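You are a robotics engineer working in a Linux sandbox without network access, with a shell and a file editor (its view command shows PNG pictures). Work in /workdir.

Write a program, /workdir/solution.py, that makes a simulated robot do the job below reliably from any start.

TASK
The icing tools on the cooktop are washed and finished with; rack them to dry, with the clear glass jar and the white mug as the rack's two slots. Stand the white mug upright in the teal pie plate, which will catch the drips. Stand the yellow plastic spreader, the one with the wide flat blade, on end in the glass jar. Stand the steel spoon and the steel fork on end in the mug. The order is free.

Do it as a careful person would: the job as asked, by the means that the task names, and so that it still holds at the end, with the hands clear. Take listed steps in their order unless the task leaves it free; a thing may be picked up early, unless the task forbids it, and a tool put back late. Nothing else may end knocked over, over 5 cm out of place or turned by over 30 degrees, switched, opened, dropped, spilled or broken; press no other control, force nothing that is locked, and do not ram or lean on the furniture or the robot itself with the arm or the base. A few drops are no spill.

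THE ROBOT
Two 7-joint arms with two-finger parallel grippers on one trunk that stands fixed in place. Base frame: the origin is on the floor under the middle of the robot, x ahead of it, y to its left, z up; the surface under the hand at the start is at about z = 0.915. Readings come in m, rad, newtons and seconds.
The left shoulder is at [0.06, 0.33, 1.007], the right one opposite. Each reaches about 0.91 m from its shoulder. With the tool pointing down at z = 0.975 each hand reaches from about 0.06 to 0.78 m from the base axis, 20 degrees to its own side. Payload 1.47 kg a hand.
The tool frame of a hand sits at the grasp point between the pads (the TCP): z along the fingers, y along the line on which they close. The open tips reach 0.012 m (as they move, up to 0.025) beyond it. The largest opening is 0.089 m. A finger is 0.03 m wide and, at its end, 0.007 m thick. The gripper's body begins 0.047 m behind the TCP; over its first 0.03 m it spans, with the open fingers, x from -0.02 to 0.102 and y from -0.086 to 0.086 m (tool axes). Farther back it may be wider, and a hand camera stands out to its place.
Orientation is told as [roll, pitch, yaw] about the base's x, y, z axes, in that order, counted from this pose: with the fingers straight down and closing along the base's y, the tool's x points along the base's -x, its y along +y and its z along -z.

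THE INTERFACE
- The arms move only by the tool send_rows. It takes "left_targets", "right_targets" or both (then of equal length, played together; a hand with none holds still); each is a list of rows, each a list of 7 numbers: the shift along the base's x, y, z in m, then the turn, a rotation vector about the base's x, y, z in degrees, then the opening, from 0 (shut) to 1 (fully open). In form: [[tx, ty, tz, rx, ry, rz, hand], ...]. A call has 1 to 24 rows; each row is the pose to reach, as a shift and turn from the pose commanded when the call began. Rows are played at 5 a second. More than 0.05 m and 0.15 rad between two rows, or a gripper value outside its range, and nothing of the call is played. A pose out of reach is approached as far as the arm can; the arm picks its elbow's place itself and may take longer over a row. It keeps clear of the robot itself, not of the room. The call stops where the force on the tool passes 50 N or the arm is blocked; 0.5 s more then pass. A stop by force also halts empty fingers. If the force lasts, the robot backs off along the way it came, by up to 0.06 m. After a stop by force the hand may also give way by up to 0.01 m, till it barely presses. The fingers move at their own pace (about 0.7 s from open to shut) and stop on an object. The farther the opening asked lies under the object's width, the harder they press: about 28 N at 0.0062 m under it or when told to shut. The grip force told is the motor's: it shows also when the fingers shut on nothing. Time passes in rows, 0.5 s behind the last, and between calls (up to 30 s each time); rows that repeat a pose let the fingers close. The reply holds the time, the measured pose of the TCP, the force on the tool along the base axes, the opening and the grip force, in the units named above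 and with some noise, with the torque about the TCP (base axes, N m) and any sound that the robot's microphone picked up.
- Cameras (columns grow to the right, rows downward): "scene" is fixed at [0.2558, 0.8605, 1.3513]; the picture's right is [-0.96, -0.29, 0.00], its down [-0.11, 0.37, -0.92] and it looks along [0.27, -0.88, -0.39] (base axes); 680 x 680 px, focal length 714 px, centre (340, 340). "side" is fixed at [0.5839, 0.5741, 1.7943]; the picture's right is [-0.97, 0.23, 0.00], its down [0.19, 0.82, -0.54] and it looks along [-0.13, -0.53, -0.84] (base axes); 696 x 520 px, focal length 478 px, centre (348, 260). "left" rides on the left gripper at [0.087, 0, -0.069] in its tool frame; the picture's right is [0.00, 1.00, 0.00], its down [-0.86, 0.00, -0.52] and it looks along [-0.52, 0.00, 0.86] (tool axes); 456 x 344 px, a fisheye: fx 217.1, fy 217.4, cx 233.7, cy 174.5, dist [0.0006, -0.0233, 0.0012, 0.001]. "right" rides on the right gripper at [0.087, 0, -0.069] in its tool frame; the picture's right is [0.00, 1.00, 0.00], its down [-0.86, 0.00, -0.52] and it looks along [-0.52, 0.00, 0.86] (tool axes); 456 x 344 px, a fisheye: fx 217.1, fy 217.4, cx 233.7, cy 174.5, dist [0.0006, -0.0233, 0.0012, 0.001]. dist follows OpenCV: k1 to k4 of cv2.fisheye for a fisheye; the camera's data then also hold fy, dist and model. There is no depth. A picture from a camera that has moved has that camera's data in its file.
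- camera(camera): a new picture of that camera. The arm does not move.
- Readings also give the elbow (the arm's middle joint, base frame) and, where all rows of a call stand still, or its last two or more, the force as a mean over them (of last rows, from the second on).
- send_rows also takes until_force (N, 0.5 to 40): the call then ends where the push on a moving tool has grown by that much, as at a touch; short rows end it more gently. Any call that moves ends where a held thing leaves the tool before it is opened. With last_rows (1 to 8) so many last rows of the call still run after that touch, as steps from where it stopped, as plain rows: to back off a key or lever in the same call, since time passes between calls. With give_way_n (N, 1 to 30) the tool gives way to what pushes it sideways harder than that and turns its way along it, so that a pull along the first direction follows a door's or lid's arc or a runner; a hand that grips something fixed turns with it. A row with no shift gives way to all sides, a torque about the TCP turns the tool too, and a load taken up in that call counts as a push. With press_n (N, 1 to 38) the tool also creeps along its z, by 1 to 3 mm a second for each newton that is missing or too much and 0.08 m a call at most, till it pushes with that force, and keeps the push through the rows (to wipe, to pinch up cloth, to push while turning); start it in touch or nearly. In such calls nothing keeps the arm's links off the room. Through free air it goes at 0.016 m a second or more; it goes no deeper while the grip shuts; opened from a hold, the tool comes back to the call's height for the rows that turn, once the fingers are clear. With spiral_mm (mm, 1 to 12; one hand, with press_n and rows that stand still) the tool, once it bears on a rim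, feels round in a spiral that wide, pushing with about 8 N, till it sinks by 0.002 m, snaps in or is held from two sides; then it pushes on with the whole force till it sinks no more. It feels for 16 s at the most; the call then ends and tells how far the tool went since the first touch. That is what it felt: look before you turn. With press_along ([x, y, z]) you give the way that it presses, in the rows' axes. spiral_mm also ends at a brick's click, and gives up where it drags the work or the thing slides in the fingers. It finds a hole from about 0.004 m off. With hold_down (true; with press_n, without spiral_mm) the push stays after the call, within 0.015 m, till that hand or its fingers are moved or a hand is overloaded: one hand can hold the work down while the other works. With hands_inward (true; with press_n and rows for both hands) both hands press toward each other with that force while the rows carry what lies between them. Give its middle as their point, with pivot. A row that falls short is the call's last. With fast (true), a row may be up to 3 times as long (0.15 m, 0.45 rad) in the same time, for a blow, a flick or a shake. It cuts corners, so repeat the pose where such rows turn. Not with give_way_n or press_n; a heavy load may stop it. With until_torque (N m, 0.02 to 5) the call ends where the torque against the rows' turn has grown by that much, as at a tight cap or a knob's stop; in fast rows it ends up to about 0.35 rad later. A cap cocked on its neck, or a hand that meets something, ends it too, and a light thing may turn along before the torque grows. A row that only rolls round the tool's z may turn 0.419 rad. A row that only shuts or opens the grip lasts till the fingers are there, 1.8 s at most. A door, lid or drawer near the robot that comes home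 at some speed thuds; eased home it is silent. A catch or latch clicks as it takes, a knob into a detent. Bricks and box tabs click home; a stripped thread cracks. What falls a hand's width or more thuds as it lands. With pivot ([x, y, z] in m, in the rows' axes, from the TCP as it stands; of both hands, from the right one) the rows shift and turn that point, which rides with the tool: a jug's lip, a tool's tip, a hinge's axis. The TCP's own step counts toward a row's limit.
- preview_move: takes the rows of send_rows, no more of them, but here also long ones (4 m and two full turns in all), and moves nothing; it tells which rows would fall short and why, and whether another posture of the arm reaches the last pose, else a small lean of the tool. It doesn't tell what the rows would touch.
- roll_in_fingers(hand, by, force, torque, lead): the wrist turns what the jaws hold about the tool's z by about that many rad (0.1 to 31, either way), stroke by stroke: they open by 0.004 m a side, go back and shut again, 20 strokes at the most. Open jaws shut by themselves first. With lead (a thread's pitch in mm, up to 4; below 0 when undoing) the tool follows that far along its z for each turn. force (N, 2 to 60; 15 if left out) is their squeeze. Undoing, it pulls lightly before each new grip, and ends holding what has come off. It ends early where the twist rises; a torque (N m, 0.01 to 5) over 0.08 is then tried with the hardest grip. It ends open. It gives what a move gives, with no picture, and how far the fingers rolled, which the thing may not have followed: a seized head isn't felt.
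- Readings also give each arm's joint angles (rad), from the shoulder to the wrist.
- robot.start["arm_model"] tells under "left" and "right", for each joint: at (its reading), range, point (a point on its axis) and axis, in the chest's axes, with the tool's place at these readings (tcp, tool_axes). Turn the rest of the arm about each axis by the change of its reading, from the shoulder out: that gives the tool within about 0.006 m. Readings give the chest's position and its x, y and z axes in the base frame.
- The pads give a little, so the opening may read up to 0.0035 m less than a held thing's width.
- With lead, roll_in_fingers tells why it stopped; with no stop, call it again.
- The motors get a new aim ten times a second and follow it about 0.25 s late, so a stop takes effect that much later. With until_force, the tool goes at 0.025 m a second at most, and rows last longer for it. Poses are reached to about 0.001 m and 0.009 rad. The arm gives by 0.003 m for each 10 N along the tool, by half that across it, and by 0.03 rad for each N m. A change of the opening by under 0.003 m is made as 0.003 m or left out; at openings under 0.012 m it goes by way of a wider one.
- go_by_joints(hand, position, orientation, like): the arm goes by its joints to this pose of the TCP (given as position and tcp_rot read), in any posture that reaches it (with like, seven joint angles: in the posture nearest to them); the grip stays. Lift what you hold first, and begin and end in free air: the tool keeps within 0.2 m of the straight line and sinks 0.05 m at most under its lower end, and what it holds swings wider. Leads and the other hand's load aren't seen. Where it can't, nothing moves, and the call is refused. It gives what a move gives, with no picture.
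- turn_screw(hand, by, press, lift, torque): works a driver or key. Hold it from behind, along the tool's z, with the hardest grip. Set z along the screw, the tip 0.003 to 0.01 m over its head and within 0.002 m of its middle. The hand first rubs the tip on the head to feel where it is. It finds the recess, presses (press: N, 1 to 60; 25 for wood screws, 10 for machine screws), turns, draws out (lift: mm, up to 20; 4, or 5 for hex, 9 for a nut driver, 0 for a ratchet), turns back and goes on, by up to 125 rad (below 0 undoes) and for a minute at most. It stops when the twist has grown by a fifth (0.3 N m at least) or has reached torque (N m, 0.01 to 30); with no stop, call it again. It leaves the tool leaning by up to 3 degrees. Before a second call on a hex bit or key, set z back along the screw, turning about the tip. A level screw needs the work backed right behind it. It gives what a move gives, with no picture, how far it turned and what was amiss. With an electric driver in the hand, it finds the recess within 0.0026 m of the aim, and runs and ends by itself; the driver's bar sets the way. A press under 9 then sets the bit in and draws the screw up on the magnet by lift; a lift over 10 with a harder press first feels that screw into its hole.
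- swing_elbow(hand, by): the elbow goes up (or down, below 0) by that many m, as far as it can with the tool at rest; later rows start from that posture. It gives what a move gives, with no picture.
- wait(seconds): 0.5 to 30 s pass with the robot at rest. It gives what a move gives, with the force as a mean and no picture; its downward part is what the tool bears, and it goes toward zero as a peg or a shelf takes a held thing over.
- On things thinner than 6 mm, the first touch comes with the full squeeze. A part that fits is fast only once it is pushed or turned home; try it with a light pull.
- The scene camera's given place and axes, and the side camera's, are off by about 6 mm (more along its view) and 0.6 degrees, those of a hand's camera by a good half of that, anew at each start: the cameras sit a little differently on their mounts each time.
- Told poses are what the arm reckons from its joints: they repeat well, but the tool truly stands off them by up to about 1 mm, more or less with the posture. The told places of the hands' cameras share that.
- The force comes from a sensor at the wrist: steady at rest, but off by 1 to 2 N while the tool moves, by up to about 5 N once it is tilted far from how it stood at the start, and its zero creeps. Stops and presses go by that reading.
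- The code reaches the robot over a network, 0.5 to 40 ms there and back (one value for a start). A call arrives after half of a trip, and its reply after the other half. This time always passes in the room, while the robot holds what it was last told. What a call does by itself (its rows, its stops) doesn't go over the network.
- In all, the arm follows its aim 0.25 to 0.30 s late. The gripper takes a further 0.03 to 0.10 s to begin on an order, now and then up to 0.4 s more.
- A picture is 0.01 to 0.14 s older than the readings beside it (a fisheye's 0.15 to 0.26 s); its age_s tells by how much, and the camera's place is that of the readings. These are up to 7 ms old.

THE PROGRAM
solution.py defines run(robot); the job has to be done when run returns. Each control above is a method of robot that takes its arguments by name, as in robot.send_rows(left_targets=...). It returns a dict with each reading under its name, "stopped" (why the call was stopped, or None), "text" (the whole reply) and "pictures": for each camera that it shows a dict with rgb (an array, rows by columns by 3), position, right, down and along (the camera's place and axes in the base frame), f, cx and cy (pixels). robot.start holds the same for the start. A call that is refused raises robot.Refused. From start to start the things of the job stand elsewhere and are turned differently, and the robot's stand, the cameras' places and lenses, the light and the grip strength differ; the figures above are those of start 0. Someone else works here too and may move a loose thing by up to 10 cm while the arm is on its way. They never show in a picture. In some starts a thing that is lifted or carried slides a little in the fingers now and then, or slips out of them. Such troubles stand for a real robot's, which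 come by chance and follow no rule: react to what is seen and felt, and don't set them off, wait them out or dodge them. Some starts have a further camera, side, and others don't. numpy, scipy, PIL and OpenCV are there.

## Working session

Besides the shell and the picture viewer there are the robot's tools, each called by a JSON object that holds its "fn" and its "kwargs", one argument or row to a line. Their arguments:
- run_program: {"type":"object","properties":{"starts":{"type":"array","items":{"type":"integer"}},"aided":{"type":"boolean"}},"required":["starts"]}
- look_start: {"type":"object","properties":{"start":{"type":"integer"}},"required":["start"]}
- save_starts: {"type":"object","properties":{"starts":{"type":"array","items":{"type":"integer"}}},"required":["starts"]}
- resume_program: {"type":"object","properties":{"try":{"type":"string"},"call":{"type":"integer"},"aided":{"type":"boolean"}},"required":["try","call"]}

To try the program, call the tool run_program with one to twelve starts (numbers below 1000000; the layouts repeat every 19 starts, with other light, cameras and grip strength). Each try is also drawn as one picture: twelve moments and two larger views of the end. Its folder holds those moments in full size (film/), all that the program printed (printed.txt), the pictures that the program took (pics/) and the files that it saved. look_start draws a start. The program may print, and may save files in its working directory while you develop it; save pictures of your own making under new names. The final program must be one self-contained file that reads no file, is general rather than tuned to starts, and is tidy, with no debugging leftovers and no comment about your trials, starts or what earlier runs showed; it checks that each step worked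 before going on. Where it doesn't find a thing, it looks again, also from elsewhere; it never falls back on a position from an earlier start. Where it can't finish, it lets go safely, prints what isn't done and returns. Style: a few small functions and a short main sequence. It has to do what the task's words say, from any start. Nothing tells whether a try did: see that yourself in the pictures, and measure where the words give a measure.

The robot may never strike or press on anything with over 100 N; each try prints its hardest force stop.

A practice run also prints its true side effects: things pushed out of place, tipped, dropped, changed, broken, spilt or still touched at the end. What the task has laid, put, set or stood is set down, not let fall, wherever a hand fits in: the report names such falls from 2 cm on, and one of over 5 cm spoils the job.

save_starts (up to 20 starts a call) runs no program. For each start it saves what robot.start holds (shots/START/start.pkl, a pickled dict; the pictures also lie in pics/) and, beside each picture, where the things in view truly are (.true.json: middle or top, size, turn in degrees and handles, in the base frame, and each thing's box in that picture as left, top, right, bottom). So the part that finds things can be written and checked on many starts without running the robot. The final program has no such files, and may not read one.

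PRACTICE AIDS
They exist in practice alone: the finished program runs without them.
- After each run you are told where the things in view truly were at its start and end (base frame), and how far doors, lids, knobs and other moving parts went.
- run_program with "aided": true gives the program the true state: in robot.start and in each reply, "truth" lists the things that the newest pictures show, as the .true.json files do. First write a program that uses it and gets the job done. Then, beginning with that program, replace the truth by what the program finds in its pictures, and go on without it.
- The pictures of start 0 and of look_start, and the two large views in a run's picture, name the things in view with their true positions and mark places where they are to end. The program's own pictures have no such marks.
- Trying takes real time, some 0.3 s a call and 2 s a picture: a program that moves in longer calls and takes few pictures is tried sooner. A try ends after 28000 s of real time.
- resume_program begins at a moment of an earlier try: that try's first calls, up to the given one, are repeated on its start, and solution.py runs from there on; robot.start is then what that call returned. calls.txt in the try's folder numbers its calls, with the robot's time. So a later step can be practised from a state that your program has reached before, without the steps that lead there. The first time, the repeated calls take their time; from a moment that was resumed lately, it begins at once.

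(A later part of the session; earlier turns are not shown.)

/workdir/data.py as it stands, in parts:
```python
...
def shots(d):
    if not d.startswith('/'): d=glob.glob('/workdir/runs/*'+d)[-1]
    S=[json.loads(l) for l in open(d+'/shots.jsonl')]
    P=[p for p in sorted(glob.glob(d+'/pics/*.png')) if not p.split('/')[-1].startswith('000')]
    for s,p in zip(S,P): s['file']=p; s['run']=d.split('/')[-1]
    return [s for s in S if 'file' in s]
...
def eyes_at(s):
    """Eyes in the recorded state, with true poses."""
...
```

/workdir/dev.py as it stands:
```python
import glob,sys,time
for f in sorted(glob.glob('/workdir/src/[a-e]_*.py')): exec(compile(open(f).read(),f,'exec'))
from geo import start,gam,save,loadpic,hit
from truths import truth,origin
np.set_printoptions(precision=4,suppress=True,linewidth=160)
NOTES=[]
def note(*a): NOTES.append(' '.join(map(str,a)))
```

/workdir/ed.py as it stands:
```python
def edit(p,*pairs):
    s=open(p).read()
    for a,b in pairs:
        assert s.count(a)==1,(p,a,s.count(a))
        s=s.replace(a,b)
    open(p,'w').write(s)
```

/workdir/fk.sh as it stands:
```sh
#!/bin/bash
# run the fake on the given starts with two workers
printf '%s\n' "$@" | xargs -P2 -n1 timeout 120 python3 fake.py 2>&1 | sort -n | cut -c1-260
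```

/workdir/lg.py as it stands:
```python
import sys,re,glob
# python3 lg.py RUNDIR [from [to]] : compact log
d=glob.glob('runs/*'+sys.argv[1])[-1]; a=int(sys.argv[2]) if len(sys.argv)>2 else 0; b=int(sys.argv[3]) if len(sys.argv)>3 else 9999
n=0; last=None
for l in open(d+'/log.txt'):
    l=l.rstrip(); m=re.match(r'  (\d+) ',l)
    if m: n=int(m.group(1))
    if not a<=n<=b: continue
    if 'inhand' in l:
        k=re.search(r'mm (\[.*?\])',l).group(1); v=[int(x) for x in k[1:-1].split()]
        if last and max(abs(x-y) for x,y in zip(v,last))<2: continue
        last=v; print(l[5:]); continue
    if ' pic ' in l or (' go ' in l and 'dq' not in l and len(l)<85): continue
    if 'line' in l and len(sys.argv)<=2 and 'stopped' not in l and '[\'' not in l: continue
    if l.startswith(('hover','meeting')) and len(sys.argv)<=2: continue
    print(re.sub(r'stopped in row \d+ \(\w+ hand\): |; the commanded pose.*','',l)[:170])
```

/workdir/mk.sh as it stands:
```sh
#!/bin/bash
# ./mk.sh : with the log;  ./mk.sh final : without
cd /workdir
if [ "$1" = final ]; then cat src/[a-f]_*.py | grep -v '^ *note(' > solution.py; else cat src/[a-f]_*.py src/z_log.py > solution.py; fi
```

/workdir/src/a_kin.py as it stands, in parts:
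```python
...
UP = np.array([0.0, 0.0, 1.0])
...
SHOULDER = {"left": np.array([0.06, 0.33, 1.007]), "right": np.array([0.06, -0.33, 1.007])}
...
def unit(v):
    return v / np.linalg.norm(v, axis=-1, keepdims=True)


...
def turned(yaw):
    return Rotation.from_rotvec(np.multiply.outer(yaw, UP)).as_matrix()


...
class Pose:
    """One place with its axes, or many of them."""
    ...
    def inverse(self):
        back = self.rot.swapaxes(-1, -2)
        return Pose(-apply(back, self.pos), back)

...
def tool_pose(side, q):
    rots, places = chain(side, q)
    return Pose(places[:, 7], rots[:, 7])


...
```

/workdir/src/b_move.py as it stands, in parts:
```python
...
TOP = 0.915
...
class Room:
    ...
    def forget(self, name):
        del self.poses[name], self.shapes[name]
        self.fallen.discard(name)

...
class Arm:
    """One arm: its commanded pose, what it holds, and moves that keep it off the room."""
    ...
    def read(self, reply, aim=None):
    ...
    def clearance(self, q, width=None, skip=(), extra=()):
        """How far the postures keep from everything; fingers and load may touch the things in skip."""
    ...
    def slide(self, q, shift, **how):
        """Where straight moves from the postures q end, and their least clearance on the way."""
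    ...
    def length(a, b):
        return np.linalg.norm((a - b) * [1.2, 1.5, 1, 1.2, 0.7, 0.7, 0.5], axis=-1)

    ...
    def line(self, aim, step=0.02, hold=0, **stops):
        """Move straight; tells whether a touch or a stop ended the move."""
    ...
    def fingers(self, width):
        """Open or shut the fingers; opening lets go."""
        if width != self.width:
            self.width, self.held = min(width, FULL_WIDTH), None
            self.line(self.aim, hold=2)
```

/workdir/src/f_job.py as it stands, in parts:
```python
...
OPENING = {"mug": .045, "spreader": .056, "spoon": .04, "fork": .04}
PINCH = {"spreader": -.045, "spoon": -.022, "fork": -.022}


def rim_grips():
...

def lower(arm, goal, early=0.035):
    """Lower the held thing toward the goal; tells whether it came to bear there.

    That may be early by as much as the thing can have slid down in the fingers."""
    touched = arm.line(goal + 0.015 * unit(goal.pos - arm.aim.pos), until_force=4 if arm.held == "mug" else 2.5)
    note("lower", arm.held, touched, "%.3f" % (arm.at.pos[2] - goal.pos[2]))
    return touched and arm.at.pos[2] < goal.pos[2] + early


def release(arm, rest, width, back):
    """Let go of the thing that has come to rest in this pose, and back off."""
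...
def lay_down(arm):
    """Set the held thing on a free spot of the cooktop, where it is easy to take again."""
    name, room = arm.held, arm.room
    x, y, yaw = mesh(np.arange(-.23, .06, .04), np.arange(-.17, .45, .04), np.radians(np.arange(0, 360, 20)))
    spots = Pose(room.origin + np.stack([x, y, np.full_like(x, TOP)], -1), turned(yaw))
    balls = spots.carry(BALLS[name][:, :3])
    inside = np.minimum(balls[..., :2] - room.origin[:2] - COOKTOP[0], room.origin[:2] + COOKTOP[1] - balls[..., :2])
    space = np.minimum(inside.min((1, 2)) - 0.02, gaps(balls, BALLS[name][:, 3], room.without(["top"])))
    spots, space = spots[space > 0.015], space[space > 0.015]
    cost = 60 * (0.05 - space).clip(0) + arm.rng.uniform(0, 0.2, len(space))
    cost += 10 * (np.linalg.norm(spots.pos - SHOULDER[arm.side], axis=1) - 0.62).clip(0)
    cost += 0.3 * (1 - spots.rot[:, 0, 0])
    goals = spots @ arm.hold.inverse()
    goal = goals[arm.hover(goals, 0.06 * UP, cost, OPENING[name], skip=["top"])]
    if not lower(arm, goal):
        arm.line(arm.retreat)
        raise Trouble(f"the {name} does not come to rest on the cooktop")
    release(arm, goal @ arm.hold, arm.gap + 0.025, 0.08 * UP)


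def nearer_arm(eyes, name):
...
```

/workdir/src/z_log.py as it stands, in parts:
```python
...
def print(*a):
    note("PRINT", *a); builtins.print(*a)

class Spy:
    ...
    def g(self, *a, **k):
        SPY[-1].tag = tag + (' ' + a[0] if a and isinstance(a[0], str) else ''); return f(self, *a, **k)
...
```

```bash
cd /workdir && n=$(awk '/STEP spoon/{print last; exit} /^  [0-9]+ /{last=$1}' runs/015_start1004/log.txt); python3 lg.py 015_start1004 $n 999 | grep -E "inhand|PRINT|lower|MOVED|follow mug|standing|ERR|OUT|left the" | cut -c1-140 | head -90
```

```text
standing fork 0.19
 inhand spoon off(tool) mm [-1 -1 -1] tilt 0 yaw -87.0 z [0.935, 0.953]
  127 [201.2] line l [0.698 0.132 1.028] F [-0.8, -0.2, 0.6] gap 0.0  the held thing left the tool
 inhand spoon off(tool) mm [-44   0  69] tilt 3 yaw -87.0 z [0.914, 0.934]
PRINT With the spoon: the spoon slipped out.
 inhand spoon off(tool) mm [-1  0 -1] tilt 4 yaw -87.0 z [0.934, 0.954]
 inhand spoon off(tool) mm [-3 -1  0] tilt 4 yaw -87.0 z [0.99, 1.018]
 inhand spoon off(tool) mm [-5  0  0] tilt 81 yaw 35.0 z [1.046, 1.236]
follow mug 0.16 [0.003 0.    0.   ]
 inhand spoon off(tool) mm [-8  0 -1] tilt 81 yaw 32.0 z [1.049, 1.239]
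 inhand spoon off(tool) mm [-12   1  -5] tilt 69 yaw 33.0 z [0.924, 1.107]
lower spoon False -0.015
 inhand spoon off(tool) mm [-17   0  -6] tilt 69 yaw 33.0 z [1.062, 1.245]
follow mug 0.15 [-0.    -0.001  0.   ]
lower spoon False -0.015
follow mug 0.15 [-0. -0.  0.]
lower spoon False -0.015
follow mug 0.15 [-0. -0.  0.]
lower spoon False -0.015
follow mug 0.15 [-0. -0.  0.]
lower spoon False -0.015
follow mug 0.15 [-0.    -0.001  0.   ]
lower spoon False -0.015
 inhand spoon off(tool) mm [-22  -1  -6] tilt 7 yaw -20.0 z [0.959, 0.998]
lower spoon True 0.006
      ERR spoon [23. -0. -0.]
 inhand spoon off(tool) mm [-20   0 -11] tilt 3 yaw -20.0 z [0.934, 0.954]
 inhand spoon off(tool) mm [-18   0 -14] tilt 81 yaw 46.0 z [1.064, 1.254]
follow mug 0.14 [ 0. -0.  0.]
lower spoon False -0.014
follow mug 0.14 [0. 0. 0.]
lower spoon False -0.015
 inhand spoon off(tool) mm [-15   0 -17] tilt 80 yaw 46.0 z [1.064, 1.254]
follow mug 0.14 [-0.    -0.001  0.   ]
lower spoon False -0.014
follow mug 0.15 [0.001 0.001 0.   ]
lower spoon False -0.014
follow mug 0.14 [0. 0. 0.]
 inhand spoon off(tool) mm [-13   0 -18] tilt 80 yaw 35.0 z [0.93, 1.12]
lower spoon False -0.014
follow mug 0.14 [0.001 0.001 0.   ]
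lower spoon False -0.015
follow mug 0.16 [-0.     0.001  0.   ]
lower spoon False -0.015
follow mug 0.20 [-0.001 -0.001  0.   ]
      ERR mug [ 1. -0.  5.]
 inhand spoon off(tool) mm [-10   0 -23] tilt 82 yaw 31.0 z [0.929, 1.12]
lower spoon False -0.015
follow mug 0.16 [ 0.001 -0.     0.   ]
lower spoon False -0.015
lower spoon True -0.001
      MOVED spoon [0.66, 0.253, 0.937] -> [0.657, 0.255, 0.924] yaw -40.0 -40.0 tilt 4 [0.914, 0.934]
      ERR spoon [23. -0. -0.]
 inhand spoon off(tool) mm [-20   0 -12] tilt 5 yaw -39.0 z [0.933, 0.955]
  270 [437.7] go l [0.62  0.216 1.062] F [-1.8, -0.7, 0.1] gap 0.0 dq 0.88 stopped (left hand): the held thing left the tool
 inhand spoon off(tool) mm [-74 -54  84] tilt 0 yaw -35.0 z [0.915, 0.933]
PRINT With the spoon: the spoon slipped out.
      MOVED spoon [0.62, 0.251, 0.924] -> [0.621, 0.252, 0.929] yaw -35.0 -31.0 tilt 88 [0.901, 0.958]
 inhand spoon off(tool) mm [ 2  4 -5] tilt 88 yaw -30.0 z [0.918, 0.975]
follow mug 0.21 [-0.     0.002  0.   ]
      MOVED mug [0.442, -0.002, 0.966] -> [0.445, -0.002, 0.966] yaw -156.0 -156.0 tilt 0 [0.919, 1.014]
 inhand spoon off(tool) mm [ 2  3 -3] tilt 99 yaw -7.0 z [0.921, 1.115]
      MOVED fork [0.437, -0.01, 1.007] -> [0.431, -0.002, 1.013] yaw 35.0 6.0 tilt 68 [0.919, 1.108]
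lower spoon True 0.000
follow mug 0.13 [ 0.003 -0.001  0.   ]
      MOVED spoon [0.459, 0.004, 1.018] -> [0.44, -0.009, 1.007] yaw -7.0 12.0 tilt 102 [0.917, 1.097]
standing spoon 0.10
standing spoon 0.13
standing spoon -0.06
standing spoon -0.06
standing spoon -0.21
follow mug 0.20 [ 0.001 -0.001  0.   ]
standing spreader 0.22
standing fork 0.12
standing fork 0.18
standing spoon 0.12
standing spoon 0.09
standing spoon 0.04
standing spoon -0.07
standing spoon 0.07
PRINT With the spoon: the spoon is not to be found.
follow mug 0.17 [0.001 0.001 0.   ]
standing spreader 0.24
standing fork 0.07
standing fork 0.30
standing spoon 0.28
```

```bash
cd /workdir && cat > t_lay.py <<'E'
import sys,os
os.environ['OMP_NUM_THREADS']='1'
from dev import *
from data import *
exec(open('src/f_job.py').read())
def state(run,n,name):
    s=[x for x in shots(run) if x['n']==n][0]; e=eyes_at(s); room=e.room
    for a,side in zip(e.arms,SHOULDER): a.rng=np.random.default_rng(0); a.variety=0; a.width=0
    arm=e.arms[0]; T=room.poses[name]; y=T.rot.T@arm.at.rot[:,1]; m=arm.at.pos+.012*arm.at.rot[:,2]; m[2]=TOP
    T=Pose(m,turned(np.arctan(-y[0]/y[1])))@Pose(-m)@T
    arm.held,arm.hold,arm.gap=name,arm.at.inverse()@T,.008; room.forget(name)
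    back=.03*UP-.06*arm.at.rot[:,2]; arm.q=arm.slide(arm.q[None],back)[0][0]; arm.at=arm.aim=tool_pose('left',arm.q[None])[0]
    return e,arm
if __name__=='__main__':
    e,arm=state('015_start1010',161,'spoon'); print(arm.q,arm.at.pos,arm.at.rot[:,2],arm.clearance(arm.q[None]))
    R=Arm.route
    def route(self,g):
        w=R(self,g); print(' goal',g.round(2),'len %.2f'%self.length(g,self.q),tool_pose('left',g[None]).pos[0].round(2),'way',None if w is None else (len(w),tool_pose('left',np.linspace(np.vstack([self.q,w[:-1]]),w,10).reshape(-1,7)).pos[:,2].max().round(2))); return w
    Arm.route=route
    class Stop(Exception): pass
    def go(self,w): raise Stop
    Arm.go=go
    for seed in range(4):
        arm.rng=np.random.default_rng(seed)
        try: lay_down(arm)
        except Stop: print(NOTES[-1])
E
python3 t_lay.py; for r in 013_start21 013_start22 014_start37 015_start1009 011_start18; do grep -h -A12 "^hover left.*cost 3\." runs/$r/log.txt | grep -E "^hover" | cut -c1-110; done; grep -c . /dev/null; grep -h -A22 "^hover left.*cost 3\." runs/01[345]*/log.txt | grep -E "^hover| go " | cut -c1-100 | head -50
```

```text
[ 0.1609  0.863   0.2738  0.6676 -0.0472  1.4187 -0.6605] [0.7413 0.1053 1.032 ] [ 0.1455 -0.2162 -0.9654] [0.0321]
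 goal [ 0.03  0.71  0.62  1.01 -0.18  1.68 -2.24] len 1.02 [0.6  0.08 1.  ] way (1, np.float64(1.03))
hover left clear 0.044 cost 0.41 total 0.71 [ 0.03  0.71  0.62  1.01 -0.18  1.68 -2.24] 1
 goal [ 0.26  0.72  0.25  0.9  -0.05  1.78 -2.67] len 1.10 [0.6  0.08 1.  ] way (1, np.float64(1.03))
hover left clear 0.044 cost 0.38 total 0.71 [ 0.26  0.72  0.25  0.9  -0.05  1.78 -2.67] 1
 goal [ 0.23  0.73  0.32  0.9  -0.09  1.78 -2.65] len 1.09 [0.6  0.08 1.  ] way (1, np.float64(1.03))
hover left clear 0.044 cost 0.39 total 0.71 [ 0.23  0.73  0.32  0.9  -0.09  1.78 -2.65] 1
 goal [-0.24  0.34  0.48  1.56  0.11  1.27 -1.56] len 1.50 [0.61 0.18 1.  ] way (1, np.float64(1.03))
hover left clear 0.055 cost 0.27 total 0.72 [-0.24  0.34  0.48  1.56  0.11  1.27 -1.56] 1
hover left clear 0.025 cost 3.52 total 4.49 [ 0.51  0.84 -0.66  1.1  -0.16  0.79  0.98] 1
hover left clear 0.022 cost 3.25 total 5.06 [ 0.32  0.92 -0.19  0.55  0.34  1.5  -0.79] 2
hover left clear 0.019 cost 3.46 total 4.49 [ 0.64  0.66 -0.25  1.16  0.08  0.82  0.16] 1
hover left clear 0.025 cost 3.52 total 4.59 [ 0.34  0.78 -0.37  1.1  -0.44  0.8   1.08] 1
hover left clear 0.021 cost 3.46 total 4.45 [ 0.62  0.66 -0.23  1.16  0.08  0.82  0.12] 1
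0
hover left clear 0.025 cost 3.52 total 4.49 [ 0.51  0.84 -0.66  1.1  -0.16  0.79  0.98] 1
  47 [89.9] go l [0.657 0.411 1.067] F [0.2, 0.2, 0.2] gap 0.0887   
  48 [92.1] go l [0.836 0.324 1.017] F [-0.1, 0.3, -0.1] gap 0.0887   
hover left clear 0.027 cost 2.08 total 2.45 [ 0.7   0.68 -0.74  1.38 -0.35  0.93  1.37] 1
  57 [103.6] go l [0.753 0.331 1.005] F [0.1, 0.2, -0.4] gap 0.0259   
hover left clear 0.022 cost 3.25 total 5.06 [ 0.32  0.92 -0.19  0.55  0.34  1.5  -0.79] 2
  114 [191.3] go l [0.595 0.03  1.186] F [-3.0, -0.3, -1.0] gap 0.0245   
  115 [193.2] go l [0.66  0.022 1.145] F [-3.5, -0.4, -1.9] gap 0.0245   
  116 [194.8] go l [0.724 0.014 1.15 ] F [-2.4, -0.4, -1.3] gap 0.0245   
  117 [196.3] go l [0.743 0.103 1.03 ] F [-0.1, -0.7, -0.2] gap 0.0245   
hover left clear 0.033 cost 3.36 total 4.19 [-0.    0.9   0.05  0.8   0.73  1.19 -1.37] 1
  148 [277.4] go l [0.72  0.206 1.098] F [0.0, -0.2, -0.5] gap 0.0548   
  149 [280.3] go l [0.809 0.174 1.017] F [-0.3, -0.2, -0.2] gap 0.0548   
hover left clear 0.054 cost 0.00 total 0.51 [0.41 0.46 0.02 0.9  0.54 2.03 1.24] 2
  159 [294.0] go l [0.709 0.1   1.081] F [-0.3, -0.4, -0.4] gap 0.0027   
  160 [295.8] go l [0.597 0.068 1.136] F [-0.3, -0.7, -0.2] gap 0.0027   
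  161 [297.4] go l [0.46  0.002 1.172] F [0.2, -0.8, -0.8] gap 0.0027   
hover left clear 0.057 cost 3.16 total 3.53 [ 0.37  0.69 -0.41  0.97  0.03  1.39  1.07] 1
  93 [168.8] go l [0.729 0.287 1.032] F [0.0, 0.1, 1.0] gap 0.0599   
hover left clear 0.039 cost 0.82 total 1.15 [ 0.74  0.42 -0.57  1.43  0.03  1.52  2.28] 1
  102 [181.5] go l [0.584 0.215 1.004] F [0.0, -0.2, -0.2] gap 0.0089   
hover left clear 0.051 cost 0.13 total 0.84 [ 0.07 -0.09 -0.07  2.08  0.56  0.94 -1.34] 2
hover left clear 0.019 cost 3.46 total 4.49 [ 0.64  0.66 -0.25  1.16  0.08  0.82  0.16] 1
  39 [73.1] go l [0.607 0.097 1.188] F [0.2, 0.6, -0.3] gap 0.0887   
  40 [74.7] go l [ 0.74  -0.003  1.027] F [-0.2, 0.2, -0.5] gap 0.0887   
hover left clear 0.034 cost 0.99 total 1.57 [ 0.23  0.6  -0.03  1.11  0.3   1.88 -2.56] 2
  49 [88.7] go l [0.662 0.132 1.024] F [0.2, 0.1, -0.7] gap 0.026   
  50 [90.6] go l [0.555 0.148 1.005] F [0.3, 0.2, 0.2] gap 0.026   
hover left clear 0.036 cost 3.41 total 4.24 [ 0.34  0.67  0.15  1.21 -0.89  0.87  1.28] 1
  102 [165.9] go l [0.603 0.046 1.097] F [0.5, 0.0, 0.5] gap 0.025   
  103 [167.6] go l [0.783 0.098 1.016] F [0.9, 0.0, -0.4] gap 0.025   
hover left clear 0.054 cost 0.03 total 0.58 [ 0.44 -0.19  0.1   1.84  0.43  1.07  2.31] 2
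  112 [180.8] go l [0.659 0.133 1.192] F [0.3, -0.6, -0.1] gap 0.0027   
  113 [182.2] go l [ 4.640e-01 -1.000e-03  1.171e+00] F [-0.2, 0.0, 0.1] gap 0.0027   
hover left clear 0.033 cost 3.36 total 4.23 [ 0.03  0.96 -0.07  0.7   0.83  1.27 -1.38] 1
  113 [187.4] go l [0.812 0.176 1.017] F [0.7, 0.5, 0.5] gap 0.0248   
hover left clear 0.054 cost 0.05 total 0.79 [ 0.09 -0.03  0.35  1.63  0.57  1.4   1.8 ] 1
  122 [200.5] go l [0.669 0.078 1.139] F [1.1, 0.6, -0.6] gap 0.0029   
  123 [203.0] go l [0.459 0.004 1.171] F [0.3, 0.0, -0.7] gap 0.0029   
hover left clear 0.033 cost 3.36 total 4.16 [ 0.02  0.94 -0.02  0.74  0.79  1.24 -1.38] 1
  103 [165.6] go l [0.811 0.177 1.017] F [-0.4, -0.6, 1.3] gap 0.0248   
hover left clear 0.054 cost 0.01 total 0.56 [0.33 0.31 0.11 1.14 0.53 1.85 1.36] 2
  113 [179.0] go l [0.716 0.117 1.106] F [-0.1, -0.4, 1.0] gap 0.0028   
  114 [181.1] go l [0.602 0.09  1.177] F [0.2, -0.1, 0.1] gap 0.0028   
  115 [182.6] go l [0.462 0.005 1.172] F [0.3, 0.7, 0.0] gap 0.0028   
hover left clear 0.057 cost 3.16 total 4.19 [-0.14  0.73  0.55  0.93 -0.61  1.49  1.31] 1
  78 [132.2] go l [0.601 0.043 1.203] F [-0.8, 0.5, 0.2] gap 0.06   
  79 [133.9] go l [0.761 0.188 1.171] F [-0.6, 0.0, 0.3] gap 0.06   
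  80 [135.7] go l [0.732 0.29  1.032] F [-0.4, 0.4, -0.5] gap 0.06   
hover left clear 0.026 cost -4.35 total -3.67 [ 0.03  0.59  0.58  1.02 -0.86  1.44  0.29] 1
```

```bash
cd /workdir && python3 - <<'E'
from ed import edit
edit('src/f_job.py',
('''def lower(arm, goal, early=0.035):
    """Lower the held thing toward the goal; tells whether it came to bear there.

    That may be early by as much as the thing can have slid down in the fingers."""
    touched = arm.line(goal + 0.015 * unit(goal.pos - arm.aim.pos), until_force=4 if arm.held == "mug" else 2.5)
''','''def lower(arm, goal, early=PLAY):
    """Lower the held thing toward the goal; tells whether it came to bear about there."""
    touched = arm.line(goal + PLAY * unit(goal.pos - arm.aim.pos), until_force=4 if arm.held == "mug" else 2.5)
'''),
('''PINCH = {"spreader": -.045, "spoon": -.022, "fork": -.022}
''','''PINCH = {"spreader": -.045, "spoon": -.022, "fork": -.022}
PLAY = 0.035  # how far a thing may have slid in the fingers
'''),
('''    release(arm, goal @ arm.hold, arm.gap + 0.025, 0.08 * UP)
''','''    release(arm, goal @ arm.hold, arm.gap + 0.025, 0.08 * UP)
    room.doubtful.add(name)
'''))
E
./mk.sh; sed -n '/^  16[4-6] /,+1p' runs/015_start1010/log.txt | cut -c1-140; for f in runs/01[345]*/log.txt; do awk -v f=$f '/^  [0-9]+ \[/{t=$2; gsub(/[][]/,"",t); g=$0; sub(/.*gap /,"",g); g=g+0; if(prev>0.035 && g<0.03 && /line/) t0=t; prev=g; if(/left the tool/){z=$0; sub(/\] F.*/,"",z); sub(/.* /,"",z); printf "%s z=%s %s\n", f, z, $3}}' $f; done | awk '{printf "%s/%s  ", $2,$3} END{print ""}'
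```

```text
  164 [260.9] line l [0.742 0.105 1.032] F [0.4, 0.8, -0.6] gap 0.0027   
      inhand spoon off(tool) mm [ 2 -4 -5] tilt 88 yaw 114.0 z [0.987, 1.045]
  165 [263.6] go l [0.559 0.219 1.164] F [-0.1, 0.9, -1.2] gap 0.0027   
      inhand spoon off(tool) mm [ 2 -4 -5] tilt 108 yaw 163.0 z [1.11, 1.197]
  166 [265.0] go l [0.454 0.315 1.19 ] F [-2.1, 4.4, 2.0] gap 0.0 dq 0.41 stopped (left hand): the held thing left the tool; the commanded p
      inhand spoon off(tool) mm [ 23  91 255] tilt 16 yaw -157.0 z [0.899, 0.94]
z=1.032/line  z=/line  z=1.027/go  z=1.027/line  z=1.032/line  z=1.026/go  z=/line  z=1.027/line  z=0.965/line  z=1.028/line  z=1.062/go  z=1.026/line  z=1.027/go  z=1.032/line  z=/go  
```

```bash
cd /workdir && grep -n "PLAY\|doubtful.add" src/f_job.py && ./mk.sh && python3 -c "import ast;ast.parse(open('solution.py').read());print('ok')" && ./fk.sh 2 18 | head -4; ls runs | tail -3
```

```text
14:PLAY = 0.035  # how far a thing may have slid in the fingers
89:def lower(arm, goal, early=PLAY):
91:    touched = arm.line(goal + PLAY * unit(goal.pos - arm.aim.pos), until_force=4 if arm.held == "mug" else 2.5)
123:    room.doubtful.add(name)
287:            arm.room.doubtful.add(name)
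ok
2 None  sim 253 cpu 19 lifts 7 minclear 0.007 high 1.18 1.24 1.15 1.13 []
18 None  sim 232 cpu 18 lifts 6 minclear 0.015 high 1.18 1.21 1.17 1.13 []
015_start1010
015_start1011
015_start1012
```

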